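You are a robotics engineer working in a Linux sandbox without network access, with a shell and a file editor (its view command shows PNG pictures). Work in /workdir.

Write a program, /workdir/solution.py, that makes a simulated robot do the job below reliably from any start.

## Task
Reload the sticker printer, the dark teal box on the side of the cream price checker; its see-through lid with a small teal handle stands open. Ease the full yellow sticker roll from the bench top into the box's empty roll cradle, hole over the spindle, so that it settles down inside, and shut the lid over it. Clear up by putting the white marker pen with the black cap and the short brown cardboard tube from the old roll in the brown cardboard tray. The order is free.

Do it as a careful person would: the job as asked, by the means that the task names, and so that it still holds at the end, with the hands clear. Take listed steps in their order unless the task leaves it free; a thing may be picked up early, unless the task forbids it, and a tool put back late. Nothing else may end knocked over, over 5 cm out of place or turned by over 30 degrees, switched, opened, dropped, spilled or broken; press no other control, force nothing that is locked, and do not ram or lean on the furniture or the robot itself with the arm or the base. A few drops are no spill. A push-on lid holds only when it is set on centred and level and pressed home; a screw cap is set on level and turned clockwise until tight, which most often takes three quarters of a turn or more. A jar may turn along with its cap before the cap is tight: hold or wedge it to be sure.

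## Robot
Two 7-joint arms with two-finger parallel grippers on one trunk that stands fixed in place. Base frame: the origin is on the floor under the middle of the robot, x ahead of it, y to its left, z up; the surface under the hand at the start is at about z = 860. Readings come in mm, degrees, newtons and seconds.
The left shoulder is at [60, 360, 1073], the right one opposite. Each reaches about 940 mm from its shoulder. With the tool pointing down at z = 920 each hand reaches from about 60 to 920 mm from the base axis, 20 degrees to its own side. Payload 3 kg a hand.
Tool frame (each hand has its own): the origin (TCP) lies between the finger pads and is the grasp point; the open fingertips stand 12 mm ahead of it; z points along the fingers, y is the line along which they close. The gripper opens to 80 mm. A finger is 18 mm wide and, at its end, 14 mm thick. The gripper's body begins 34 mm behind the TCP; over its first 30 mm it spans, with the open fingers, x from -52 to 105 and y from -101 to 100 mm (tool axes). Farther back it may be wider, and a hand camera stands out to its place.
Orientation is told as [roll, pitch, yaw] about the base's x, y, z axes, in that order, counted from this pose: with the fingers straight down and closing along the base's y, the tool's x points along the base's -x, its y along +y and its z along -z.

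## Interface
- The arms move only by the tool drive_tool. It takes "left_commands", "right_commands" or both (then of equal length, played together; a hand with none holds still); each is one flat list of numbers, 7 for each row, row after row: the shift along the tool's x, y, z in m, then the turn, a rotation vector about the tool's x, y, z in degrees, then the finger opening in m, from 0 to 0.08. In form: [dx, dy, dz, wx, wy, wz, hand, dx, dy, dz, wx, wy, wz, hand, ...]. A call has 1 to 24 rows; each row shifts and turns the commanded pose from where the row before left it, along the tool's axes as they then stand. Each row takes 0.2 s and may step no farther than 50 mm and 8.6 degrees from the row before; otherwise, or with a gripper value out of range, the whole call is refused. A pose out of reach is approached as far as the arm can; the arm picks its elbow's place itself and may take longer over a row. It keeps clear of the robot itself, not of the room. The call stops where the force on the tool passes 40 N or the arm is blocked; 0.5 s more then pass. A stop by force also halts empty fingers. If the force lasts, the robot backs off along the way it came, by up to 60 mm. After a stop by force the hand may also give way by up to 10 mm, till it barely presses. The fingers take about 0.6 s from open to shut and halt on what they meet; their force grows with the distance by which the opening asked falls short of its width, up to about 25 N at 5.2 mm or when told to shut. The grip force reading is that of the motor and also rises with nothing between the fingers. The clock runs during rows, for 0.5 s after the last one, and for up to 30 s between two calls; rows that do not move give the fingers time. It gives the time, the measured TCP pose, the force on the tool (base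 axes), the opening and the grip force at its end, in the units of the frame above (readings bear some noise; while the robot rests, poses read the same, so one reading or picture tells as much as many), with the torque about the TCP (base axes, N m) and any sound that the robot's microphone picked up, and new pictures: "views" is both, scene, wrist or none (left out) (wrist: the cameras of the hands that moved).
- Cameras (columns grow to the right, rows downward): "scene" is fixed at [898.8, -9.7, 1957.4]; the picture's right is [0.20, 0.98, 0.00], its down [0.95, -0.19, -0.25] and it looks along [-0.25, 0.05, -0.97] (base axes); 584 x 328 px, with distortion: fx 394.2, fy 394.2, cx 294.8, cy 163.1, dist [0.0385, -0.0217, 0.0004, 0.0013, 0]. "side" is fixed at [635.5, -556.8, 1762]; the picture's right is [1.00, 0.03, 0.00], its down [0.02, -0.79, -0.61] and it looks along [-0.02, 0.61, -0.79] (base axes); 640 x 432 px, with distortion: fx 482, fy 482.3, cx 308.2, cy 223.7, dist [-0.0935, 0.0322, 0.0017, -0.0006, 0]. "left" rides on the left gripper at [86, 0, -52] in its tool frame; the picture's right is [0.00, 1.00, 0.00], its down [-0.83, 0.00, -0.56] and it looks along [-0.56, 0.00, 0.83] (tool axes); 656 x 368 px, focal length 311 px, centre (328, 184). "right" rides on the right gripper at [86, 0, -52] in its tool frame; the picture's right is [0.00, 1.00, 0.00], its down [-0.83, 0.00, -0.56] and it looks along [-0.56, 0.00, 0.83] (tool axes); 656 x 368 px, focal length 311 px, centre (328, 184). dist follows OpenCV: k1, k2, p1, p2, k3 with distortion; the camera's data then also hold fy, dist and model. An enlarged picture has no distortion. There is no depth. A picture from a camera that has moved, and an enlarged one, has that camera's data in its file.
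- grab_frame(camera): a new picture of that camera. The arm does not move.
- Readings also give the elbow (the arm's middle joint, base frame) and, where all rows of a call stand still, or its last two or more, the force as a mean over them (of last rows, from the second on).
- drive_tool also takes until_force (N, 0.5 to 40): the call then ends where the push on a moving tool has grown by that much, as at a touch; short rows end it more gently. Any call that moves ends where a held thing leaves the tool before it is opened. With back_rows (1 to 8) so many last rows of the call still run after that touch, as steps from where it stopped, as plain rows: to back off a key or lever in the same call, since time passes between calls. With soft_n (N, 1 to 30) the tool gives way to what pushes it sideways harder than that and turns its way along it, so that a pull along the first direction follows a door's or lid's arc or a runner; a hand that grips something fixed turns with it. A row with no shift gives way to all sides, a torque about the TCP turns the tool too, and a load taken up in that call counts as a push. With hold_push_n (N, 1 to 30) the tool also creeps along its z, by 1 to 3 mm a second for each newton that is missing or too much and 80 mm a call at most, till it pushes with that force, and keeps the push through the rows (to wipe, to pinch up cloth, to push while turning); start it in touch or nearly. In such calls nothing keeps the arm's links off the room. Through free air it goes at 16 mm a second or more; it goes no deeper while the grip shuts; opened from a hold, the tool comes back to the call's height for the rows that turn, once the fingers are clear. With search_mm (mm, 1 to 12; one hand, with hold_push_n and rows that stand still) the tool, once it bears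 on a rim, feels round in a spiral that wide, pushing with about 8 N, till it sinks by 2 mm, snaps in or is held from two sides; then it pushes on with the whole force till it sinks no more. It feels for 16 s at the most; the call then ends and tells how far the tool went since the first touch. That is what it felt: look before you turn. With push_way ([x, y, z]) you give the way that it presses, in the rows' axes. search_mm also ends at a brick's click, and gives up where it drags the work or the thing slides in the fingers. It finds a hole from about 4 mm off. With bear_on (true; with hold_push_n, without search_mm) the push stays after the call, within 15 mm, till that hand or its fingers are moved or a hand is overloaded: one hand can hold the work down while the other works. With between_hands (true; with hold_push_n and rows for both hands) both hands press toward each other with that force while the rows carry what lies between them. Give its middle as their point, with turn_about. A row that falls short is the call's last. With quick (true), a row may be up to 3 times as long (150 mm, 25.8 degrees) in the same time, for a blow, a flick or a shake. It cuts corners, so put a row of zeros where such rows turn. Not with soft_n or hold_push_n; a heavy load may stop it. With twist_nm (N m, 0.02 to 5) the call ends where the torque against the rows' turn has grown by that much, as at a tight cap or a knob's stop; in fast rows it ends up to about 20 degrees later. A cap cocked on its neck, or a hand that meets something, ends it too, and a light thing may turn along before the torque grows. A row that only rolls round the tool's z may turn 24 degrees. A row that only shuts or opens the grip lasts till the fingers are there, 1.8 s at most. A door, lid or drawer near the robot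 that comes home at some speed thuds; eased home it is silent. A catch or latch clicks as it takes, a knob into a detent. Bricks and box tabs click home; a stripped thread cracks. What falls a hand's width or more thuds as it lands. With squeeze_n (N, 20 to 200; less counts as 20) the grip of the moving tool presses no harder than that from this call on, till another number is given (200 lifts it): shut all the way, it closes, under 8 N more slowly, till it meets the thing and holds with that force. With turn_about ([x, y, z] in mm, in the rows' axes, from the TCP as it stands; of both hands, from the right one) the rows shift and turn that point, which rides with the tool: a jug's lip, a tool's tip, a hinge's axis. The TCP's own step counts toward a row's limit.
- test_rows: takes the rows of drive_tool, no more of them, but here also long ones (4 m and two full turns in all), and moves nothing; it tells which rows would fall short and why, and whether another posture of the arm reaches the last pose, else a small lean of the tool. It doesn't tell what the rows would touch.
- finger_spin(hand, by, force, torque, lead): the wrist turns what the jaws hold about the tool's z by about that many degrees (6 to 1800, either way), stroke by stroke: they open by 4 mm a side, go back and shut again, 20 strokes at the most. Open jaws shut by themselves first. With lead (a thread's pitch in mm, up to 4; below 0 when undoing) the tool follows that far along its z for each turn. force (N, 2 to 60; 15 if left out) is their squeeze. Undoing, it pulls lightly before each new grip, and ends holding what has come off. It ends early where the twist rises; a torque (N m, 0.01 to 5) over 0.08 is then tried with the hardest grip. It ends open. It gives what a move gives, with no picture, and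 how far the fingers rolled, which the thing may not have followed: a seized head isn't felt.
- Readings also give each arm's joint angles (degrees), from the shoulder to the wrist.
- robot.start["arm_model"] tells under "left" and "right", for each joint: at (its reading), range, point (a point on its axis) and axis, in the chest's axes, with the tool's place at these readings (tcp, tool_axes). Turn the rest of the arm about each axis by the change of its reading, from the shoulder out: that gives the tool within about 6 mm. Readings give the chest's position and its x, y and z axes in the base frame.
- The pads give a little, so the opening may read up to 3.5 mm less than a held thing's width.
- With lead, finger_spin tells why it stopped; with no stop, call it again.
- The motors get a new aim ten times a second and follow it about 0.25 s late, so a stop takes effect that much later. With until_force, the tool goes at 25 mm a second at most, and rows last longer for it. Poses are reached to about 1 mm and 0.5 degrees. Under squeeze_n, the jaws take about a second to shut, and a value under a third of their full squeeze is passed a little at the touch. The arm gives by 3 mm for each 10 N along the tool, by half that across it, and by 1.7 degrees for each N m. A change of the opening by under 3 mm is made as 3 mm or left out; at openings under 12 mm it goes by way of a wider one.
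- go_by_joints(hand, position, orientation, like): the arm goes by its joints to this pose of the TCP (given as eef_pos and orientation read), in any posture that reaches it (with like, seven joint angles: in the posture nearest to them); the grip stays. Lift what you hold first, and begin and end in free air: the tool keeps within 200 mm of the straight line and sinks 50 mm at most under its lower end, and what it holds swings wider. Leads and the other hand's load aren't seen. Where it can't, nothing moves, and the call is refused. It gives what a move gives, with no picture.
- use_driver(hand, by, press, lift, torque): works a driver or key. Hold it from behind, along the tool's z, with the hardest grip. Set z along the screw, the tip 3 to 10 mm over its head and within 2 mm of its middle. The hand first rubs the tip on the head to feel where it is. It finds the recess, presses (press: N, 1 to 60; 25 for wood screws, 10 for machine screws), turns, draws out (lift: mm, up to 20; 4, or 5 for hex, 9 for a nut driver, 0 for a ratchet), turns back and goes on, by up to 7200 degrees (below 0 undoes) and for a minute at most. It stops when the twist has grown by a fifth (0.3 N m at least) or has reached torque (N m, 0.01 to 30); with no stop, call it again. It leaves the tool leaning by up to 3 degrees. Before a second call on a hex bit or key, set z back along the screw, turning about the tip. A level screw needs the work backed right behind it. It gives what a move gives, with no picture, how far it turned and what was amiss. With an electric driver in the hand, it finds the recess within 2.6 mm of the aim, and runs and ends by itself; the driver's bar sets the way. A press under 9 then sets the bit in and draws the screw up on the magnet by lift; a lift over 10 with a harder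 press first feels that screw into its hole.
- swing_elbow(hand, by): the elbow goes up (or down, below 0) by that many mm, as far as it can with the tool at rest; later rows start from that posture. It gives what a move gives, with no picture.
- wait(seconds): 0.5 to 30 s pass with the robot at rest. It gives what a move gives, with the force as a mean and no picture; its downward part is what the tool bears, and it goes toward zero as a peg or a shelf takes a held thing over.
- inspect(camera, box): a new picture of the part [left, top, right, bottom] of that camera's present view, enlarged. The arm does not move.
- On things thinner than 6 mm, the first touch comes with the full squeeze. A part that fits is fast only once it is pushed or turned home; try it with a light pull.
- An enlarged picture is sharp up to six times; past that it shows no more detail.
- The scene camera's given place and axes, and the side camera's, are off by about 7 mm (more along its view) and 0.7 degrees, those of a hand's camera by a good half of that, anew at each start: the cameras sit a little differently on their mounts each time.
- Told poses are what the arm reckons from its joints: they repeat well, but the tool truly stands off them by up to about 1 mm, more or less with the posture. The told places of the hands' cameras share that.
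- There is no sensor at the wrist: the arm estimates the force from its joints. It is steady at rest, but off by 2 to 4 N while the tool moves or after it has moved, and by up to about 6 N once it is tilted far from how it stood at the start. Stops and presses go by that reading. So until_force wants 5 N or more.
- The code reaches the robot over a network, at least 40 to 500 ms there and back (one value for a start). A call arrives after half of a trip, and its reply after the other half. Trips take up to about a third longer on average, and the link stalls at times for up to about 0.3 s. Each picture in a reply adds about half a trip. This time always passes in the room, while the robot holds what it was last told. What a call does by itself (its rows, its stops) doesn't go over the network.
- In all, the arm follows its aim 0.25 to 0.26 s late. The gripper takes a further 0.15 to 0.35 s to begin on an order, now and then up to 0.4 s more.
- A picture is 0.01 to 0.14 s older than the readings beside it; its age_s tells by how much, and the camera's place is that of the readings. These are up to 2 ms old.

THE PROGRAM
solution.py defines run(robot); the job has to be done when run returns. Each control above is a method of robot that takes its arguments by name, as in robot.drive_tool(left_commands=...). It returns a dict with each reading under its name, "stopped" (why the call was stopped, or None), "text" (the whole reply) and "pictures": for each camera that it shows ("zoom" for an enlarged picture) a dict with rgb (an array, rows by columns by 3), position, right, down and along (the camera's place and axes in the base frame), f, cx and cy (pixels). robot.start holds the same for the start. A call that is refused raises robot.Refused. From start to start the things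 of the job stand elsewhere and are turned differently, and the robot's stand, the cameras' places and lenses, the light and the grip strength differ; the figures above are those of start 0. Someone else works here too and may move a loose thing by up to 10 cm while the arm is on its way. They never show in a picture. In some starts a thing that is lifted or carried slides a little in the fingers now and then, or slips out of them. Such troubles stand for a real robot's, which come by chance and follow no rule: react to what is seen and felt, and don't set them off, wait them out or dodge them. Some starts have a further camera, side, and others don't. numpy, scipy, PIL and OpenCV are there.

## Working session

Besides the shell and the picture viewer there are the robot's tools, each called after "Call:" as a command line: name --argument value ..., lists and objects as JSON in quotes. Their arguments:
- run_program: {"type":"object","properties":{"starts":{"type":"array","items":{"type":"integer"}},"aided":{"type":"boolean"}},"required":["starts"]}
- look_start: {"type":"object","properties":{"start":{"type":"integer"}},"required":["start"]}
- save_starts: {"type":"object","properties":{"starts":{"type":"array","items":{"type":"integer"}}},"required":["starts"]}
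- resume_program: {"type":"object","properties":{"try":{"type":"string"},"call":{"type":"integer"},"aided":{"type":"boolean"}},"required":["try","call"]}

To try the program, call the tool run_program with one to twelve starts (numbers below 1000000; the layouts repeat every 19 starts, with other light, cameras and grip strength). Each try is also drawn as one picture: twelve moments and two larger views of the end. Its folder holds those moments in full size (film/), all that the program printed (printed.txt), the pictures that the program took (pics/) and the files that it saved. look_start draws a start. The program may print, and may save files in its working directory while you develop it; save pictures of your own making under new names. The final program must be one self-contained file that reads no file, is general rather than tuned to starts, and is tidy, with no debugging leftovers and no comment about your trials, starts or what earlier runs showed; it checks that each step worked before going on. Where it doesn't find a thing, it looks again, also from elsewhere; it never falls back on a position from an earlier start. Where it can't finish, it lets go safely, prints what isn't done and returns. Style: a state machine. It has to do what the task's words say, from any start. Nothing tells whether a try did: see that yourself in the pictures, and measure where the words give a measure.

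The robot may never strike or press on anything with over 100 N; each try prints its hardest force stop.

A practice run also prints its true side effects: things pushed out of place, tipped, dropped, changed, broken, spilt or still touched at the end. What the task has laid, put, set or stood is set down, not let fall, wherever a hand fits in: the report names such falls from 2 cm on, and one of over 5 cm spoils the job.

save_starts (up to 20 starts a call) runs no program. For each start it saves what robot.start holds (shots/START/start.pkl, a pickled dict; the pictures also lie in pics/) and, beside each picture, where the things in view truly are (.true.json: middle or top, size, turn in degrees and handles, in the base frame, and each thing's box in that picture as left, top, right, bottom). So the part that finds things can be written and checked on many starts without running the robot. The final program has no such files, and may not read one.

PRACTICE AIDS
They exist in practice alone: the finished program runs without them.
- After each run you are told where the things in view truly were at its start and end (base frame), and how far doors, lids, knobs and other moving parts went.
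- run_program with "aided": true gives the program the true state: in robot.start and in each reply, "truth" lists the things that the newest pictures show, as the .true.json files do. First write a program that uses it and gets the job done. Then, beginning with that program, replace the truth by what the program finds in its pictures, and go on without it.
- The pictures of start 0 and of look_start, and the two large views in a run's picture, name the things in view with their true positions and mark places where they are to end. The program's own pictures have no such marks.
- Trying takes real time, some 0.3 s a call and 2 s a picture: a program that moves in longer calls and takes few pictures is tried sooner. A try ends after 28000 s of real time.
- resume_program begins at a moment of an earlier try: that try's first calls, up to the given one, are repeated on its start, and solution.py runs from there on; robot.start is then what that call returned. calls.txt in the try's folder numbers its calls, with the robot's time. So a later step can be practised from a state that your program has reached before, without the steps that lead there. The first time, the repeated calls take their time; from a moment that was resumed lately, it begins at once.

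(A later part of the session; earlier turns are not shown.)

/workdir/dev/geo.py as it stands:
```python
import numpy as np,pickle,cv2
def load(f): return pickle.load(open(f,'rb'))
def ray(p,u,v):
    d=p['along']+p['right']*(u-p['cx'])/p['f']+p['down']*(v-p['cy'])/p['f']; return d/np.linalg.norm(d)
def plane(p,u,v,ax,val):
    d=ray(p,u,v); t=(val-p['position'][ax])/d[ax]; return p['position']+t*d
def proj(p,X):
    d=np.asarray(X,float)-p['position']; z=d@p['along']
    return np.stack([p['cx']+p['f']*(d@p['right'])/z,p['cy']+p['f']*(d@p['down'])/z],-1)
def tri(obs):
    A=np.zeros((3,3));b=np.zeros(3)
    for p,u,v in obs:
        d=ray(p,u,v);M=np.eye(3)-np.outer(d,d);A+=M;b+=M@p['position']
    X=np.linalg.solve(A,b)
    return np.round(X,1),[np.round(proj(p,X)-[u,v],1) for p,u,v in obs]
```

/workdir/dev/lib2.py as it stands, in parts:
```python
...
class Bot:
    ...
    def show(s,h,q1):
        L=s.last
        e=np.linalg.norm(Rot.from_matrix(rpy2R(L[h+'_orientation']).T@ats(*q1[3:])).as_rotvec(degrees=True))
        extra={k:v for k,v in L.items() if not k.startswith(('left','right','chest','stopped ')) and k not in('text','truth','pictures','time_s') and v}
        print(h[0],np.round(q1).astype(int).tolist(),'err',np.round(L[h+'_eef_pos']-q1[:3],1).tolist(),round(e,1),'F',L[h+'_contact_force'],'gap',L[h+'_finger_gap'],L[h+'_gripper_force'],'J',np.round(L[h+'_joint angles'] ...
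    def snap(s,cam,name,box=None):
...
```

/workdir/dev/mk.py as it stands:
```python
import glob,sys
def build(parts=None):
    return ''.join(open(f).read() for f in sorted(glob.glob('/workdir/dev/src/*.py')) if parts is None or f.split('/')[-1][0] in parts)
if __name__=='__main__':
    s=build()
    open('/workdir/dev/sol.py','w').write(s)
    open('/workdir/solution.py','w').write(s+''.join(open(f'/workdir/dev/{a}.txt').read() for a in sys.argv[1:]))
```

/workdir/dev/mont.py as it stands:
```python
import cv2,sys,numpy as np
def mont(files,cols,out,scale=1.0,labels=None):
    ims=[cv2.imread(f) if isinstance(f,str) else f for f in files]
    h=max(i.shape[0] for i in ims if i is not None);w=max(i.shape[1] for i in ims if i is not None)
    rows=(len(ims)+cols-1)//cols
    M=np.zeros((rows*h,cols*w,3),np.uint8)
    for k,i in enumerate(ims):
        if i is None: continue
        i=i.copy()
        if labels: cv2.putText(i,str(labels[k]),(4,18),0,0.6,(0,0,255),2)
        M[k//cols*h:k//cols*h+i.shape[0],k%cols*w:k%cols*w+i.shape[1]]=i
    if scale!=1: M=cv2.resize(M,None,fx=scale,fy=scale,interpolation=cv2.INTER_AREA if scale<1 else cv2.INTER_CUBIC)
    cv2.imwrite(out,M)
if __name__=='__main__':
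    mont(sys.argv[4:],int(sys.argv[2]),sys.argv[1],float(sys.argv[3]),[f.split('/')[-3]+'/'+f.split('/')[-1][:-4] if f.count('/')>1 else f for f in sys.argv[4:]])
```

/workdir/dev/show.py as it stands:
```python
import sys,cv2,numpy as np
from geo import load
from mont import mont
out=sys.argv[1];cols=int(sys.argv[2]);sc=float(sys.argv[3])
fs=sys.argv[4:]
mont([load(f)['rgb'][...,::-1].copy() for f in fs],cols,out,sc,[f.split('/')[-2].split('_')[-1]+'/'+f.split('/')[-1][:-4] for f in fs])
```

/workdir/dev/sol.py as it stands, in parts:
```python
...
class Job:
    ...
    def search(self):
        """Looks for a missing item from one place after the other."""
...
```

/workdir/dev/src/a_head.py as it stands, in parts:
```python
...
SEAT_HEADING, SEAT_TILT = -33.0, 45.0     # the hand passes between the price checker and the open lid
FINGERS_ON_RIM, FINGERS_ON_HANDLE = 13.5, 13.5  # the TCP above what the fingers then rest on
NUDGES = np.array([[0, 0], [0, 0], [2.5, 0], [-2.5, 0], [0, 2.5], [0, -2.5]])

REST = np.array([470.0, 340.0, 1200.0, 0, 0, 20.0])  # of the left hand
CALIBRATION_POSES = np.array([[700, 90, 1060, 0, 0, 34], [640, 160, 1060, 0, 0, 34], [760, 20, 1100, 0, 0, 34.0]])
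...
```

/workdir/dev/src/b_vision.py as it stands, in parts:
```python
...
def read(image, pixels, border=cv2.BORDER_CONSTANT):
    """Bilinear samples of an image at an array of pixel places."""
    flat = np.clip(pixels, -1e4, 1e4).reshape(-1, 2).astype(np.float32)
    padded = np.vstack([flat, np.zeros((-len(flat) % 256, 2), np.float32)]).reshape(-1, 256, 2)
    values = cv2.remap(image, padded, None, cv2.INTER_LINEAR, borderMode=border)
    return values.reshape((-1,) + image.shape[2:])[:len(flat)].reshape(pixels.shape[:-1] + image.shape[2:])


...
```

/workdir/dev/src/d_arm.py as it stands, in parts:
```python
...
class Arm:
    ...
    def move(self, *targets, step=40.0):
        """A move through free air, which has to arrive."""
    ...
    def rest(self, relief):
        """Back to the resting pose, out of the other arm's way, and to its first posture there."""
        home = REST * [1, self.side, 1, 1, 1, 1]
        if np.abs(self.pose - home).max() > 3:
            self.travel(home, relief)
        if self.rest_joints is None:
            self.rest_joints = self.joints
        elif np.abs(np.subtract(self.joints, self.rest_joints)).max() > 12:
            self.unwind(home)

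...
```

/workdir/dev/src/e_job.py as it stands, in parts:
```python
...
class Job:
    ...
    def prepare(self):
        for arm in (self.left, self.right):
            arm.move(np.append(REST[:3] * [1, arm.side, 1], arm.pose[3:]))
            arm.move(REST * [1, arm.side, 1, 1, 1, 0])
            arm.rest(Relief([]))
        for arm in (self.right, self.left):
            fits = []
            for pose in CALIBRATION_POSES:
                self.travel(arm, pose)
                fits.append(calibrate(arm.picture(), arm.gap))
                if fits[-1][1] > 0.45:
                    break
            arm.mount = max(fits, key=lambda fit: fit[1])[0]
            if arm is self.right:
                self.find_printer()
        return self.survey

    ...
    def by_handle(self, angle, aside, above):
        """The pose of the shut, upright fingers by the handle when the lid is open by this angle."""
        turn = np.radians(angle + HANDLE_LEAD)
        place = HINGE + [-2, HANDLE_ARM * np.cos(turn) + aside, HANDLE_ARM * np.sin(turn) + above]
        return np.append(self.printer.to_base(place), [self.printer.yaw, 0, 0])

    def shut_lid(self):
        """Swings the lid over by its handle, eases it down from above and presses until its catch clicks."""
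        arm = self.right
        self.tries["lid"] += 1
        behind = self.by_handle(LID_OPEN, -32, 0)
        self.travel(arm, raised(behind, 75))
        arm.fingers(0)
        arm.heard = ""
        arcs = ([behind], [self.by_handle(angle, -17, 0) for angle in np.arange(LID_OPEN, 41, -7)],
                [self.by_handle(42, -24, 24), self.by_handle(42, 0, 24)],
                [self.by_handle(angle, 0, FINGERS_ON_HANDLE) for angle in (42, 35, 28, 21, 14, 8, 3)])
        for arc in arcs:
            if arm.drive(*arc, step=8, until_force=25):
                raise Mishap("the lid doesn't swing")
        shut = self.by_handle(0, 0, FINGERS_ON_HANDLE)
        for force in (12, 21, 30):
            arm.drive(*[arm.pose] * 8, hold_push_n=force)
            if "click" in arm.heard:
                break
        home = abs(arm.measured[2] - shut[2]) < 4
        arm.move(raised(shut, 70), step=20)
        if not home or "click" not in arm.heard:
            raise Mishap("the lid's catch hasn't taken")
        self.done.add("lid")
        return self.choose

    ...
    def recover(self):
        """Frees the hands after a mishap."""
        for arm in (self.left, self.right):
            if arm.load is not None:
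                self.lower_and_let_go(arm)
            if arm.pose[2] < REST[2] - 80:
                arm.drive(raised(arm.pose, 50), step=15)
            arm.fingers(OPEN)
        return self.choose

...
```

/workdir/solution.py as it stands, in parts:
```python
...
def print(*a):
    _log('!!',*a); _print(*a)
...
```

View /workdir/runs/007_start0/film.png

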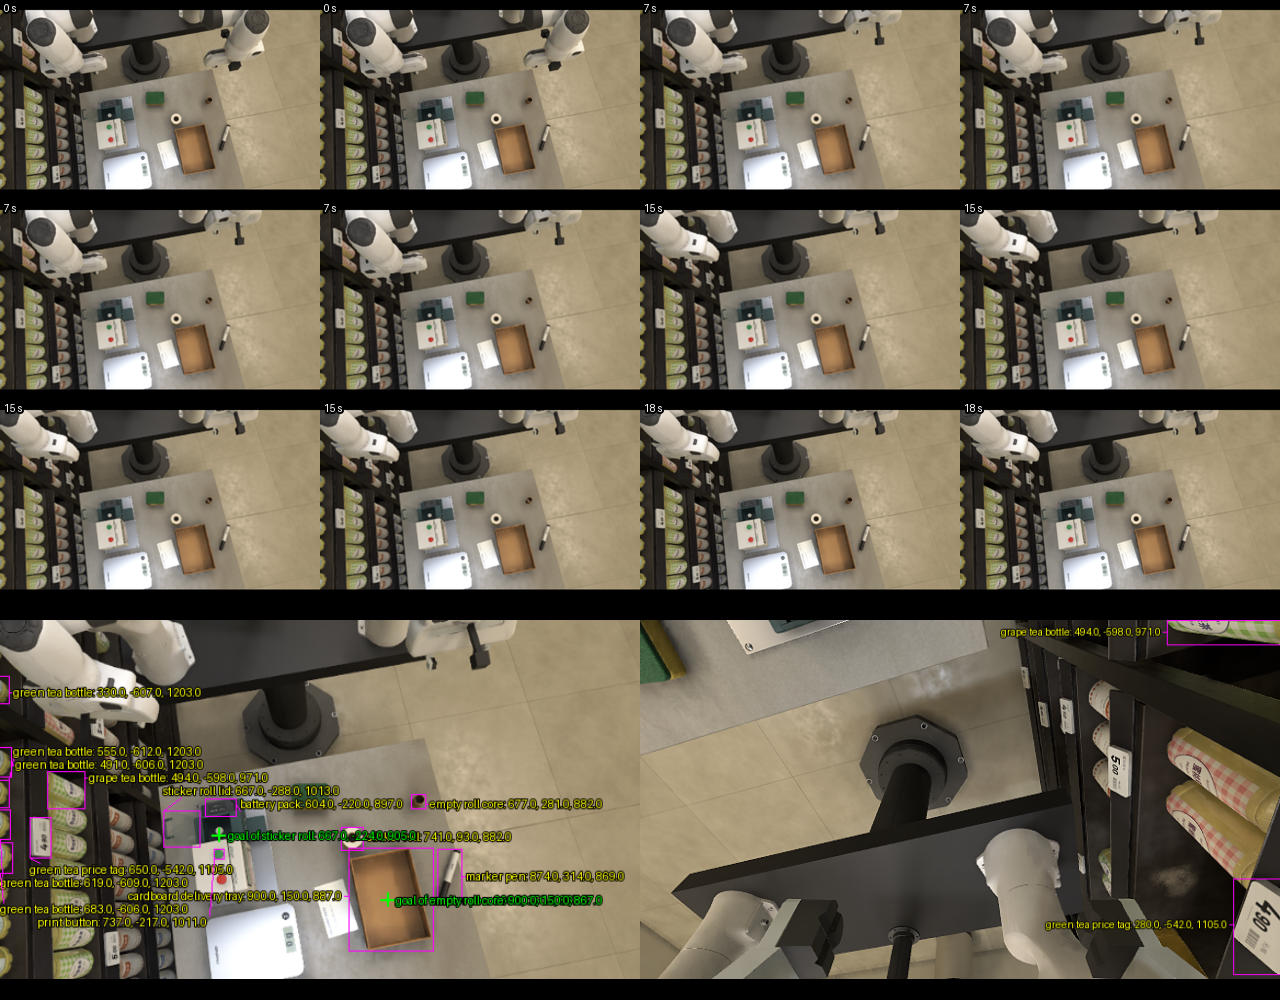

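```bash
cd /workdir/dev; cat > fk.py <<'E'
import pickle,numpy as np
from scipy.spatial.transform import Rotation as Rot
M=pickle.load(open('/workdir/shots/0/start.pkl','rb'))['arm_model']
def fk(h,J):
    m=M[h];P=np.array(m['point']+[m['tcp']],float);A=np.array(m['axis'],float)
    for i in range(7):
        R=Rot.from_rotvec(A[i]*(J[i]-m['at'][i]),degrees=True).as_matrix()
        P[i+1:]=(P[i+1:]-P[i])@R.T+P[i];A[i+1:]=A[i+1:]@R.T
    return P+[0,0,1073],A
def clear(J):
    "y of elbow, of wrist, and of the forearm's side bulge (right arm)"
    P,A=fk('right',J);return np.round([P[3][1],P[4][1],(P[4]-130*A[4]-100*A[5])[1],(P[3]-90*A[3])[1]])
if __name__=='__main__':
    print(clear([34,-30,-25,127,-12,82,-150]),clear([4,-27,-1,127,0,80,3]),fk('right',[34,-30,-25,127,-12,82,-150])[0].round())
    import re,glob
    for f in('004_start0','005_start0','006_start9','006_start1'):
        out=[]
        for l in open(f'/workdir/runs/{f}/printed.txt'):
            m=re.search(r'^r (\[.*?\]).* J (\[.*?\])',l)
            if m: out.append(f'{m[1]} {m[2]} {clear(eval(m[2]))}')
        print(f,len(out));print('\n'.join(out[::max(1,len(out)//6)]))
E
python3 fk.py
```

```text
[-441. -363. -491. -527.] [-366. -345. -452. -456.] [[  60. -360. 1073.]
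 [  60. -360. 1073.]
 [ -71. -448. 1347.]
 [   2. -441. 1384.]
 [ 387. -363. 1402.]
 [ 387. -363. 1402.]
 [ 470. -342. 1294.]
 [ 468. -342. 1194.]]
004_start0 14
[560, -120, 1150, 20, 0, 90] [17, -1, 9, 108, 0, 73, -85] [-325. -154. -298. -406.]
[741, 93, 1000, 33, 45, 180] [28, 39, 5, 91, -14, 6, -169] [-230.  -38. -170. -307.]
[741, 93, 906, 33, 45, 180] [31, 49, 0, 89, -17, -2, -165] [-209.  -45. -161. -286.]
[741, 93, 960, 33, 45, 180] [29, 43, 4, 90, -18, 2, -165] [-221.  -35. -159. -298.]
[668, -224, 1020, -33, 45, 180] [92, 33, -79, 129, -14, 16, -111] [-172. -201. -242. -245.]
[668, -224, 990, -33, 45, 180] [88, 36, -75, 130, -13, 13, -109] [-160. -207. -239. -231.]
[668, -224, 970, -33, 45, 180] [85, 37, -72, 130, -13, 10, -108] [-157. -211. -240. -228.]
005_start0 18
[600, -180, 1130, -20, 30, 180] [139, 18, -120, 128, -4, 38, -137] [-268. -182. -289. -350.]
[665, -350, 1044, 0, 0, 0] [65, 31, -74, 107, 32, 67, -20] [-228. -319. -371. -306.]
[665, -302, 1054, 0, 0, 0] [69, 30, -74, 106, 31, 68, -15] [-223. -283. -347. -301.]
[665, -234, 1037, 0, 0, 0] [72, 33, -71, 104, 34, 68, -10] [-199. -218. -296. -276.]
[665, -202, 1036, 0, 0, 0] [73, 34, -70, 102, 34, 69, -7] [-191. -192. -277. -267.]
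[665, -180, 982, 0, 0, 0] [72, 37, -66, 104, 38, 64, -7] [-177. -174. -258. -251.]
006_start9 9
[450, -330, 1250, 0, 0, 0] [2, -30, 2, 122, 1, 88, 4] [-360. -334. -442. -450.]
[560, -150, 1200, 0, 0, 0] [8, -4, 14, 104, 1, 80, 22] [-332. -185. -325. -416.]
[560, -150, 1200, 0, 0, 180] [13, -4, 9, 104, 1, 80, -158] [-334. -187. -328. -418.]
[620, -120, 1180, 0, 34, 180] [12, -7, 13, 121, -21, 36, -141] [-333. -174. -300. -415.]
[638, -304, 1090, -33, 45, 180] [-3, -5, 11, 132, -60, 32, -91] [-347. -300. -355. -436.]
[648, -311, 1010, -33, 45, 180] [-4, 4, 10, 131, -76, 28, -76] [-353. -316. -344. -442.]
[638, -204, 1050, -10, 45, 180] [-1, 0, 14, 131, -72, 17, -92] [-341. -264. -302. -429.]
[684, -28, 1020, 28, 45, 180] [-3, 24, 26, 113, -62, 3, -129] [-334. -180. -260. -417.]
[710, -14, 950, 28, 45, 180] [9, 35, 13, 102, -77, -1, -114] [-303. -167. -214. -387.]
006_start1 9
[450, -330, 1250, 0, 0, 0] [8, -29, -3, 122, -1, 88, 6] [-376. -341. -453. -465.]
[560, -150, 1200, 0, 0, 0] [14, -4, 9, 104, 1, 80, 22] [-333. -180. -322. -416.]
[560, -150, 1200, 0, 0, 180] [18, -4, 5, 104, 0, 80, -157] [-335. -181. -323. -418.]
[620, -120, 1180, 0, 34, 180] [17, -7, 8, 121, -22, 36, -140] [-337. -176. -302. -418.]
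[687, -204, 1090, -33, 45, 180] [12, 7, 8, 116, -58, 43, -88] [-324. -196. -270. -409.]
[697, -211, 1010, -33, 45, 180] [12, 14, 6, 117, -68, 38, -77] [-319. -209. -260. -405.]
[687, -104, 1050, -10, 45, 180] [13, 13, 10, 115, -66, 28, -93] [-312. -169. -230. -395.]
[723, 143, 1020, 37, 45, 180] [11, 45, 32, 82, -53, 17, -146] [-265.  -13. -139. -334.]
[747, 161, 950, 37, 45, 180] [16, 57, 28, 71, -55, 16, -147] [-239.    4. -119. -309.]
```

```bash
cd /workdir/dev; python3 - <<'E'
s=open('src/a_head.py').read()
s=s.replace("REST = np.array([470.0, 340.0, 1200.0, 0, 0, 20.0])  # of the left hand",
'''REST = {"left": np.array([520.0, 360, 1220, 25, 0, 15]),
        "right": np.array([540.0, -180, 1230, -10, 0, 15])}  # its elbow keeps away from the shelves''')
s=s.replace("FINGERS_ON_RIM,","LID_HEADING = -25.0\nFINGERS_ON_RIM,")
open('src/a_head.py','w').write(s)
s=open('src/d_arm.py').read()
s=s.replace("home = REST * [1, self.side, 1, 1, 1, 1]","home = REST[self.name]")
open('src/d_arm.py','w').write(s)
s=open('src/e_job.py').read()
s=s.replace('''            arm.move(np.append(REST[:3] * [1, arm.side, 1], arm.pose[3:]))
            arm.move(REST * [1, arm.side, 1, 1, 1, 0])''','''            arm.move(np.append(REST[arm.name][:3], arm.pose[3:]))
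            arm.move(np.append(REST[arm.name][:4], [0, 0]))''')
s=s.replace("REST[2] - 80","REST[arm.name][2] - 100").replace("[self.printer.yaw, 0, 0])","[self.printer.yaw + LID_HEADING, 0, 0])")
s=s.replace("self.by_handle(angle, -17, 0)","self.by_handle(angle, -19, 0)").replace("self.by_handle(42, -24, 24)","self.by_handle(42, -26, 24)").replace("LID_OPEN, -32, 0","LID_OPEN, -34, 0")
open('src/e_job.py','w').write(s)
s=open('dbg.txt').read()
s=s.replace("'J',np.round","'E',int(reply[self.name+'_elbow'][1]),'J',np.round")
open('dbg.txt','w').write(s)
E
python3 mk.py dbg
```

```text
(no output)
```

Call:
run_program --starts '[0]'

```text
start 0: the program ran to its end; ended at 180 s after 111 calls; force stops 0; side effects: none; picture: runs/008_start0/film.png
truly, at the start (base frame, mm): sticker roll middle [741.0, 93.0, 882.0], turned 124.0 degrees; sticker roll bay top [667.0, -224.0, 905.0], turned 180.0 degrees; sticker roll lid middle [667.0, -288.0, 1013.0], turned to 105.0 degrees (shut 0.0, open 105.0); marker pen middle [874.0, 314.0, 869.0], turned -33.0 degrees; cardboard delivery tray middle [900.0, 150.0, 887.0], turned 180.0 degrees; empty roll core middle [677.0, 281.0, 882.0], turned -95.0 degrees; print button middle [737.0, -217.0, 1011.0], slid to -0.0 (shut 0.0, open 3.0); power button middle [793.0, -217.0, 1011.0], slid to -0.0 (shut 0.0, open 3.0); battery pack middle [604.0, -220.0, 897.0], turned 180.0 degrees; green tea price tag middle [650.0, -542.0, 1105.0], turned 180.0 degrees; green tea bottle middle [491.0, -606.0, 1203.0], turned -166.0 degrees; green tea bottle middle [555.0, -612.0, 1203.0], turned 165.0 degrees; green tea bottle middle [619.0, -609.0, 1203.0], turned -172.0 degrees; green tea bottle middle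 [683.0, -606.0, 1203.0], turned 148.0 degrees; green tea bottle middle [747.0, -612.0, 1203.0], turned 170.0 degrees; green tea price tag middle [280.0, -542.0, 1105.0], turned 180.0 degrees
truly, at the end (base frame, mm): sticker roll middle [667.0, -222.0, 927.0], turned 63.0 degrees; sticker roll bay top [667.0, -224.0, 905.0], turned 180.0 degrees; sticker roll lid middle [667.0, -217.0, 959.0], turned to -0.0 degrees (shut 0.0, open 105.0); marker pen middle [885.0, 172.0, 873.0], turned 1.0 degrees; cardboard delivery tray middle [900.0, 150.0, 887.0], turned 180.0 degrees; empty roll core middle [879.0, 123.0, 886.0], turned -115.0 degrees; print button middle [737.0, -217.0, 1011.0], slid to -0.0 (shut 0.0, open 3.0); power button middle [793.0, -217.0, 1011.0], slid to -0.0 (shut 0.0, open 3.0); battery pack middle [604.0, -220.0, 897.0], turned 180.0 degrees; green tea price tag middle [650.0, -542.0, 1105.0], turned 180.0 degrees; sponge middle [610.0, 10.0, 876.0]; green tea bottle middle [491.0, -606.0, 1203.0], turned -166.0 degrees; green tea bottle middle [555.0, -612.0, 1203.0], turned 165.0 degrees; green tea bottle middle [619.0, -609.0, 1203.0], turned -172.0 degrees
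truly, parts that move: sticker roll lid turns from 0 (shut) to 105 (open) degrees: 105 at the start, -0 to 105 on the way, -0 at the end; print button slides from 0 (shut) to 3 (open) mm: -0 at the start, -0 to -0 on the way, -0 at the end; power button slides from 0 (shut) to 3 (open) mm: -0 at the start, -0 to -0 on the way, -0 at the end; kitchen scale tare button slides from 0 (shut) to 2 (open) mm: -0 at the start, -0 to -0 on the way, -0 at the end; spares drawer slides from 0 (shut) to 330 (open) mm: 0 at the start, 0 to 0 on the way, 0 at the end; stationery drawer slides from 0 (shut) to 330 (open) mm: 0 at the start, 0 to 0 on the way, 0 at the end
approach: the tube is no longer where it was
The job is done.
```

```bash
cd /workdir/runs/008_start0; cat > /workdir/dev/lg.py <<'E'
import sys,re
# compact log: lg.py RUN [from-pattern] [n lines] ; moves only when notable or with -m
f=sys.argv[1];full='-m' in sys.argv;args=[a for a in sys.argv[2:] if a!='-m']
L=open(f'/workdir/runs/{f}/log.txt').read().split('\n')
if args: L=L[next(i for i,l in enumerate(L) if re.search(args[0],l)):]
out=[]
for l in L:
    l=re.sub(r'np.float64|array|dtype=float32|pose=|load=|Load|Grasp|name=|Block|Mount','',l);l=re.sub(r' +',' ',l).replace('[ ','[').replace('. ',' ').replace('.]',']').replace('True','S').replace('False','L').replace("'",'')
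    l=re.sub(r'(\.\d)\d+',r'\1',l)
    if l.startswith(' mv') and not full and not re.search('stopp|click|thud|ended',l): continue
    out.append(l[:230])
print('\n'.join(out[:int(args[1]) if len(args)>1 else 500]))
E
python3 /workdir/dev/lg.py 008_start0; python3 /workdir/dev/lg.py 008_start0 'STATE take roll' -m | grep -v know | cut -c1-150
```

```text
STATE prepare None
 pic 1 r [699.6 90.6 1061 0.2 0 34.1]
 cal ((shift=([0.2, -1.7, -1.2]), twist=(0.1), grey=([136., 128., 112], )), 0.5)
 pic 2 r [678.5 -235 1198.8 7.8 0.2 34 ]
 pic 3 l [699.6 89.4 1060.1 0 0.2 33.9]
 cal ((shift=([-1.9, -0.6, -8.6]), twist=(0.4), grey=([132., 125., 107], )), 0.5)
 printer (foot=([668.8, -226 , 860 ]), yaw=0.1)
STATE survey None
 pic 4 l [866.4 156.5 1159 -9.6 -0.2 33.9]
 know {roll: ([739.2, 91.2, 882.0], 0, S), tube: None, pen: None} tray (([898.6, 148.3]), 0.0) sp None
 pic 5 l [655.6 182.6 1158 -11.4 -0.1 34.1]
 know {roll: ([740.6, 90.9, 882.0], 0, S), tube: ([476.0, -91.8, 873.5], 0, L), pen: ([480.8, -122.9, 869.0], 72, L)} tray (([899.6, 147.6]), -1.0) sp [606.4 3.9]
STATE choose None
STATE aim pen
 pic 6 l [445.4 -99.4 1018.7 -34.5 0 34.2]
 know {roll: ([740.6, 90.9, 882.0], 0, S), tube: None, pen: ([440.5, -352.2, 869.0], 22, L)} tray (([899.6, 147.6]), -1.0) sp [612.6 11 ]
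 pic 7 l [410.1 -323.3 1018.5 -43 0 34.1]
 know {roll: ([740.6, 90.9, 882.0], 0, S), tube: None, pen: None} tray (([899.6, 147.6]), -1.0) sp [612.6 11 ]
STATE search pen
 pic 8 l [656.3 182.9 1108.7 -11.4 0.2 34 ]
 know {roll: ([741.0, 90.9, 882.0], 0, S), tube: ([475.6, -69.2, 873.5], -1, L), pen: ([876.6, 314.8, 869.0], 328, L)} tray (([897.6, 147.6]), -0.8) sp [606.4 4.3]
STATE aim pen
 pic 9 l [834.2 317.5 1019.9 -2.1 0.1 34.2]
 know {roll: ([741.0, 90.9, 882.0], 0, S), tube: ([475.6, -69.2, 873.5], -1, L), pen: ([875.6, 313.7, 869.0], 326, L)} tray (([893.6, 147.6]), -0.6) sp [606.4 4.3]
STATE plan pen
 plan left tray (([850.7, 330.3, 875.3, -23.6, 0 , 25 ]), opening=(44.0), (pen, centre=([24.5, 0 , 18.4]), axis=([0.9, 0 , 0.4])), cost=(5.8))
STATE approach pen
 pic 10 l [850.2 329.7 920.2 -23.5 0.1 25 ]
 know {roll: ([741.0, 90.9, 882.0], 0, S), tube: ([475.6, -69.2, 873.5], -1, L), pen: ([876.2, 313.2, 869.0], 327, L)} tray (([893.6, 147.6]), -0.6) sp [606.4 4.3]
STATE take pen
STATE set_down pen
 pic 11 l [858.1 172.4 940 -0.1 -0.1 15.2]
 know {roll: ([741.0, 90.9, 882.0], 0, S), tube: ([475.6, -69.2, 873.5], -1, L), pen: None} tray (([891.6, 148.3]), 0.6) sp [606.4 4.3]
STATE check_tray pen
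 pic 12 l [850.4 156.8 1069.2 -9.7 -0.1 34 ]
 know {roll: ([739.3, 91.0, 882.0], 0, S), tube: ([475.6, -69.2, 873.5], -1, L), pen: ([886.3, 171.9, 872.0], 0, L)} tray (([899.5, 148.2]), 0.0) sp [606.4 4.3]
 know {roll: ([739.3, 91.0, 882.0], 0, S), tube: ([475.6, -69.2, 873.5], -1, L), pen: ([884.6, 173.3, 872.0], 0, L)} tray (([899.5, 148.2]), 0.0) sp [606.4 4.3]
STATE choose pen
STATE aim tube
 pic 13 l [440.7 -46.6 1018.5 -32 0.2 34.2]
 know {roll: ([739.3, 91.0, 882.0], 0, S), tube: None, pen: ([884.6, 173.3, 872.0], 0, L)} tray (([899.5, 148.2]), 0.0) sp [612.7 10.6]
STATE search tube
 pic 14 l [656.5 182.5 1109 -11.3 0.2 34.2]
 know {roll: ([740.9, 90.8, 882.0], 0, S), tube: ([676.9, 279.9, 882.0], 0, S), pen: ([884.6, 173.3, 872.0], 0, L)} tray (([899.5, 147.7]), -0.6) sp [605.7 1.1]
STATE aim tube
 pic 15 l [634.8 283.8 1019 -5.2 0 34.2]
 know {roll: ([741.2, 89.3, 882.0], 0, S), tube: ([676.5, 279.5, 882.0], 0, S), pen: ([884.6, 173.3, 872.0], 0, L)} tray (([899.5, 147.7]), -0.6) sp [605.7 1.1]
STATE plan tube
 plan left tray (([676.5, 279.5, 897 , -10 , 0 , 25 ]), opening=(50.0), (tube, centre=([-6.3, 0 , 13.6]), axis=([0.4, 0 , -0.9])), cost=(0.0))
STATE approach tube
 pic 16 l [676.5 280 942.9 -9.8 0.1 25 ]
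 pic 17 l [676.4 279.4 982 -9.7 0.2 25.1]
 know {roll: ([741.2, 89.3, 882.0], 0, S), tube: ([622.4, 294.4, 882.0], 0, S), pen: ([884.6, 173.3, 872.0], 0, L)} tray (([899.5, 147.7]), -0.6) sp [605.7 1.1]
!! approach: the tube is no longer where it was
STATE recover tube
STATE choose tube
STATE aim roll
 pic 18 r [701.9 72.9 1019.1 23.6 0 34.1]
 know {roll: ([742.5, 91.9, 882.0], 0, S), tube: ([622.4, 294.4, 882.0], 0, S), pen: ([884.6, 173.3, 872.0], 0, L)} tray (([903.5, 147.9]), -0.9) sp [605.7 1.1]
STATE plan roll
 plan right cradle (([742.5, 91.9, 905.5, 30 , 0 , 45 ]), opening=(74.0), (roll, centre=([-16.6, 0 , 16.6]), axis=([0.7, -0 , -0.7])), cost=(1.7))
STATE approach roll
 pic 19 r [741.7 91.8 951.2 30 -0.1 44.9]
 know {roll: ([741.8, 92.2, 882.0], 0, S), tube: ([622.4, 294.4, 882.0], 0, S), pen: ([884.6, 173.3, 872.0], 0, L)} tray (([903.5, 147.9]), -0.9) sp [605.7 1.1]
STATE take roll
STATE seat_roll roll
 pic 20 r [622.2 -195.2 1021.9 -32.8 -0.2 44.9]
 rolltop [623.3 -196.9 1021.7]
 mv r t 115.9 [667.2 -223.3 966.5 -32.9 0 45 ] err [-0.2 0.9 3.9 -0 -0.1 -0.1] gap 51.3 F [-0.6, -1.1, 0.6] E -243 J [65, 20, -52, 125, -57, 22, -78] stopped in row 12 (right hand): the force on the tool changed by as much as was 
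 printer (foot=([668.2, -225 , 860 ]), yaw=0.1)
STATE check_cradle roll
 pic 21 r [642.6 -209.1 1071.7 -32.6 0 45 ]
 rolltop [667.2 -223.4 952.4]
STATE choose roll
STATE shut_lid roll
 mv r t 143.1 [666.1 -181.7 997.9 -24.9 0 0 ] err [-0.3 0.7 -4.5 0.2 0.2 -0.1] gap 0.0 F [-6.1, 0.0, 10.7] E -225 J [60, 27, -50, 104, 24, 60, -154] click
STATE choose roll
STATE aim tube
 pic 22 l [581.1 298 1018.2 -4.4 0.1 34.2]
 know {roll: None, tube: ([623.3, 293.9, 882.0], 0, S), pen: ([884.6, 173.3, 872.0], 0, L)} tray (([903.5, 147.9]), -0.9) sp [605.7 1.1]
STATE plan tube
 plan left tray (([623.3, 293.9, 897 , -10 , 0 , 30 ]), opening=(50.0), (tube, centre=([-7.5, 0 , 13 ]), axis=([0.5, 0 , -0.9])), cost=(0.4))
STATE approach tube
 pic 23 l [622.4 293.4 942.4 -9.9 -0.2 29.7]
 know {roll: None, tube: ([623.2, 294.5, 882.0], 0, S), pen: ([884.6, 173.3, 872.0], 0, L)} tray (([903.5, 147.9]), -0.9) sp [605.7 1.1]
STATE take tube
STATE set_down tube
 pic 24 l [878.3 124.7 945.6 -30.1 0.3 30.2]
 know {roll: None, tube: None, pen: ([884.6, 173.3, 872.0], 0, L)} tray (([902 , 148.7]), 0.5) sp [605.7 1.1]
 mv l t 171.2 [879.1 124.3 900.1 -30 0 30 ] err [-1.2 -0.9 1 -0.1 0.3 0.1] gap 26.3 F [0.7, -0.9, 2.8] E 302 J [8, 57, 12, 68, -2, 28, -197] stopped in row 6 (left hand): the force on the tool changed by as much as was asked; the 
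STATE check_tray tube
 pic 25 l [860.8 155.4 1069.1 -9.6 -0.2 33.9]
 know {roll: None, tube: ([878.0, 123.5, 885.0], -136, np.S_), pen: ([884.6, 173.3, 872.0], 0, L)} tray (([899.8, 148.4]), 0.1) sp [605.7 1.1]
 know {roll: None, tube: ([881.8, 120.4, 885.0], 0, S), pen: ([884.6, 173.3, 872.0], 0, L)} tray (([899.8, 148.4]), 0.1) sp [605.7 1.1]
STATE choose tube
!! The job is done.

STATE take roll
 mv r t 101.8 [741.8 92.2 946.5 30 0 45 ] err [-1 0.9 0.2 0 -0.1 -0.1] gap 74.0 F [-1.0, 1.1, 0.0] E -232 J [25, 45, 6, 87, -43, 4, -141] 
 mv r t 104.1 [741.8 92.2 905.5 30 0 45 ] err [-0.8 0.3 0.7 0 -0.1 -0.1] gap 74.0 F [0.5, 0.2, 0.2] E -220 J [28, 49, 2, 86, -45, 1, -137] 
 mv r t 105.9 [741.8 92.2 905.5 30 0 45 ] err [-0.8 0.2 0.6 -0.1 -0.1 -0.1] gap 51.3 F [0.4, 0.4, 0.3] E -220 J [28, 49, 2, 86, -45, 1, -137] 
 mv r t 107.1 [741.8 92.2 930.5 30 0 45 ] err [-0.9 0.5 1 -0 -0.1 -0.1] gap 51.3 F [0.9, 0.1, -0.7] E -226 J [27, 46, 4, 87, -42, 2, -141] 
STATE seat_roll roll
 mv r t 109.5 [622.4 -86.2 1022 -32.9 0 45 ] err [-0.1 -0 0 0.3 0.1 0.1] gap 51.1 F [0.9, -1.4, -0.7] E -240 J [76, 15, -46, 119, -50, 41, -78] 
 mv r t 110.7 [622.6 -196.2 1022 -32.9 0 45 ] err [-0.4 1 -0.1 0 -0.2 -0.1] gap 51.1 F [0.3, -1.7, -1.6] E -305 J [72, 5, -51, 130, -63, 36, -76] 
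 pic 20 r [622.2 -195.2 1021.9 -32.8 -0.2 44.9]
 rolltop [623.3 -196.9 1021.7]
 mv r t 112.4 [667.2 -223.3 1022 -32.9 0 45 ] err [-0.6 0.3 0.5 0 -0.1 0 ] gap 51.3 F [-0.3, -1.2, -1.3] E -276 J [68, 13, -53, 125, -56, 28, -84] 
 mv r t 115.9 [667.2 -223.3 966.5 -32.9 0 45 ] err [-0.2 0.9 3.9 -0 -0.1 -0.1] gap 51.3 F [-0.6, -1.1, 0.6] E -243 J [65, 20, -52, 125, -57, 22, -78] 
 mv r t 117.1 [667 -222.4 970.4 -32.9 -0.1 44.9] err [0 0 0 0 0 0] gap 62.3 F [-1.0, -1.3, 0.9] E -243 J [65, 20, -52, 125, -57, 22, -78] 
 mv r t 118.8 [667 -222.4 1030.4 -32.9 -0.1 44.9] err [0 -0.7 0.1 0.1 0 0 ] gap 62.3 F [0.0, -1.7, 0.9] E -283 J [66, 11, -52, 124, -56, 30, -84] 
 printer (foot=([668.2, -225 , 860 ]), yaw=0.1)
STATE check_cradle roll
 mv r t 119.8 [643 -208.7 1072 -32.9 0 45 ] err [-0.4 -0.4 -0.3 0.3 0 0 ] gap 79.9 F [1.5, -0.4, -1.2] E -325 J [70, 1, -50, 126, -60, 39, -84] 
 pic 21 r [642.6 -209.1 1071.7 -32.6 0 45 ]
 rolltop [667.2 -223.4 952.4]
STATE choose roll
STATE shut_lid roll
 mv r t 121.1 [643 -208.7 1106.8 -32.9 0 45 ] err [-0.8 -0.4 -0.2 0.2 0 0 ] gap 79.9 F [0.7, -1.5, 0.6] E -343 J [70, -2, -49, 124, -59, 44, -87] 
 mv r t 123.3 [666.6 -352 1119 -24.9 0 0 ] err [0.1 -0.3 -0.7 0.2 0 -0 ] gap 79.9 F [0.2, -0.5, 0.0] E -298 J [55, 16, -61, 100, 15, 72, -164] 
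 mv r t 124.9 [666.6 -352 1119 -24.9 0 0 ] err [-0.3 -0.3 -0.3 0.2 0 -0 ] gap 0.0 F [-0.3, 0.2, -1.2] E -298 J [55, 16, -61, 100, 14, 72, -164] 
 mv r t 128.8 [666.6 -352 1044 -24.9 0 0 ] err [0 -0.6 -0.2 0.1 0 -0 ] gap 0.0 F [-0.8, -0.6, 0.0] E -282 J [53, 20, -58, 107, 19, 63, -167] 
 mv r t 134.2 [666.3 -237.3 1036.8 -24.9 0 0 ] err [-0.4 -0.7 -0.2 0.1 0 -0 ] gap 0.0 F [-0.7, 0.4, -0.1] E -253 J [59, 22, -54, 105, 20, 63, -157] 
 mv r t 136.9 [666.2 -218.3 1060.8 -24.9 0 0 ] err [-0.3 -0.3 -0.4 0.2 -0.1 -0 ] gap 0.0 F [-0.5, -0.7, -0.3] E -252 J [61, 21, -54, 102, 19, 66, -154
 mv r t 140.8 [666.1 -181.7 997.9 -24.9 0 0 ] err [-0.5 -0 -0 0.2 0 -0 ] gap 0.0 F [0.5, -1.2, -1.1] E -226 J [61, 27, -50, 104, 24, 60, -154] 
 mv r t 143.1 [666.1 -181.7 997.9 -24.9 0 0 ] err [-0.3 0.7 -4.5 0.2 0.2 -0.1] gap 0.0 F [-6.1, 0.0, 10.7] E -225 J [60, 27, -50, 104, 24, 60, -154] c
 mv r t 144.5 [666.1 -180.5 1063.1 -24.9 0 0 ] err [-0.1 -0.6 -6 0.1 0 -0 ] gap 0.0 F [-0.6, 0.0, -0.3] E -243 J [61, 22, -51, 100, 19, 66, -151] 
 mv r t 145.4 [666.1 -180.5 1063.1 -24.9 0 0 ] err [-0.1 -1 -0.2 0.2 0 -0 ] gap 0.0 F [-0.8, 0.9, 1.1] E -241 J [62, 23, -53, 100, 20, 68, -151] 
STATE choose roll
STATE aim tube
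 mv r t 147.1 [540 -180 1230 -10 0 15] err [-0.8 0.4 -1.1 -0.1 -0.1 0.7] gap 0.0 F [-1.2, -1.2, -1.3] E -445 J [74, -24, -42, 116, -28, 72, -130] 
 mv r t 147.9 [540 -180 1230 -10 0 15] err [0.5 -0.4 -0.2 -0.2 -0.1 -0.6] gap 0.0 F [0.1, -0.8, -0.2] E -441 J [75, -23, -43, 115, -27, 73, -131] 
 mv r t 150.4 [540 -180 1230 -10 0 15] err [0.3 -0.1 0.1 -0.1 0.1 0.2] gap 0.0 F [-0.6, -0.2, 0.1] E -361 J [21, -17, 2, 117, -8, 67, -145] 
 mv l t 152.4 [580.4 297.9 1018.8 -4.7 0 34 ] err [0.7 0.1 -0.6 0.2 0.1 0.2] gap 79.9 F [-0.7, -0.7, 0.0] E 375 J [25, -8, -22, 150, -26, 4, -157] 
 pic 22 l [581.1 298 1018.2 -4.4 0.1 34.2]
STATE plan tube
 plan left tray (([623.3, 293.9, 897 , -10 , 0 , 30 ]), opening=(50.0), (tube, centre=([-7.5, 0 , 13 ]), axis=([0.5, 0 , -0.9])), cost=(0.4))
STATE approach tube
 mv l t 154.9 [623.3 293.9 942 -10 0 30 ] err [1.3 0.2 -1.1 0.1 -0.2 0.2] gap 79.9 F [2.2, -2.6, 0.0] E 330 J [16, 9, -4, 140, 32, 0, -210] 
 mv l t 155.8 [623.3 293.9 942 -10 0 30 ] err [-0.9 -0.5 0.4 0.1 -0.2 -0.3] gap 79.9 F [3.4, -1.6, -1.7] E 330 J [18, 9, -6, 141, 29, 1, -208] 
 pic 23 l [622.4 293.4 942.4 -9.9 -0.2 29.7]
STATE take tube
 mv l t 158.5 [623.2 294.5 938 -10 0 30 ] err [-0.3 -0.3 1.5 0.1 -0.2 -0.2] gap 50.0 F [1.9, -2.0, -1.4] E 333 J [13, 9, -2, 141, 27, 0, -206] 
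 mv l t 159.3 [623.2 294.5 938 -10 0 30 ] err [-0.5 -0.1 0.3 0 0.3 0.2] gap 50.0 F [0.6, -1.2, 1.9] E 338 J [9, 9, 1, 142, 22, -1, -202] 
 mv l t 161.6 [623.2 294.5 897 -10 0 30 ] err [-0.8 -0.4 0.1 0.1 0.3 0.3] gap 50.0 F [0.5, -1.2, 0.6] E 346 J [-1, 16, 10, 142, 16, -8, -199] 
 mv l t 163.3 [623.2 294.5 897 -10 0 30 ] err [-0.7 -0.4 -0.1 0.1 0.3 0.3] gap 26.3 F [0.6, -1.6, 0.6] E 346 J [-1, 16, 10, 142, 16, -8, -199] 
 mv l t 164.7 [623.2 294.5 922 -10 0 30 ] err [-0.7 0.1 0.2 0.1 0.3 0.3] gap 26.3 F [0.6, -2.0, 0.1] E 352 J [-2, 12, 9, 142, 4, -4, -188] 
STATE set_down tube
 mv l t 168.1 [879.1 124.3 945.1 -30 0 30 ] err [-0.8 0.4 0.5 -0.1 0.3 0.2] gap 26.3 F [0.0, -1.8, 1.3] E 307 J [6, 53, 13, 68, -3, 31, -196] 
 pic 24 l [878.3 124.7 945.6 -30.1 0.3 30.2]
 mv l t 171.2 [879.1 124.3 900.1 -30 0 30 ] err [-1.2 -0.9 1 -0.1 0.3 0.1] gap 26.3 F [0.7, -0.9, 2.8] E 302 J [8, 57, 12, 68, -2, 28, -197] stopped i
 mv l t 172.5 [877.9 123.4 901.1 -30.1 0.3 30.1] err [0 0.1 0 0 0 0 ] gap 37.3 F [0.7, -0.8, 2.6] E 302 J [8, 57, 12, 68, -2, 28, -197] 
 mv l t 173.9 [877.9 123.4 961.1 -30.1 0.3 30.1] err [0.6 1.3 -0.1 0 0 0 ] gap 37.3 F [1.1, -0.8, -2.3] E 306 J [7, 52, 12, 68, -2, 32, -196] 
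 mv l t 174.8 [877.9 123.4 961.1 -30.1 0.3 30.1] err [-0.3 -0.7 -0.1 0 0 0 ] gap 37.3 F [0.0, -1.3, -0.2] E 304 J [7, 51, 12, 68, -2, 32, -196] 
STATE check_tray tube
 mv l t 176.3 [860.4 155.9 1068.8 -9.9 0 34 ] err [0.4 -0.5 0.3 0.3 -0.2 -0.1] gap 79.9 F [2.8, -0.3, -0.1] E 299 J [13, 37, 2, 78, -7, 32, -171] 
 pic 25 l [860.8 155.4 1069.1 -9.6 -0.2 33.9]
STATE choose tube
 mv l t 180.0 [520 360 1220 25 0 15] err [-0.2 -0.4 0.4 0.1 0.1 -0.1] gap 79.9 F [-0.4, -1.8, -2.1] E 384 J [11, -26, -7, 127, -12, 67, -147] 
!! The job is done.
```

```bash
cd /workdir/dev; python3 show.py m1.png 2 1 ../runs/008_start0/p{04,05,08,11,24,25}.pkl
```

```text
(no output)
```

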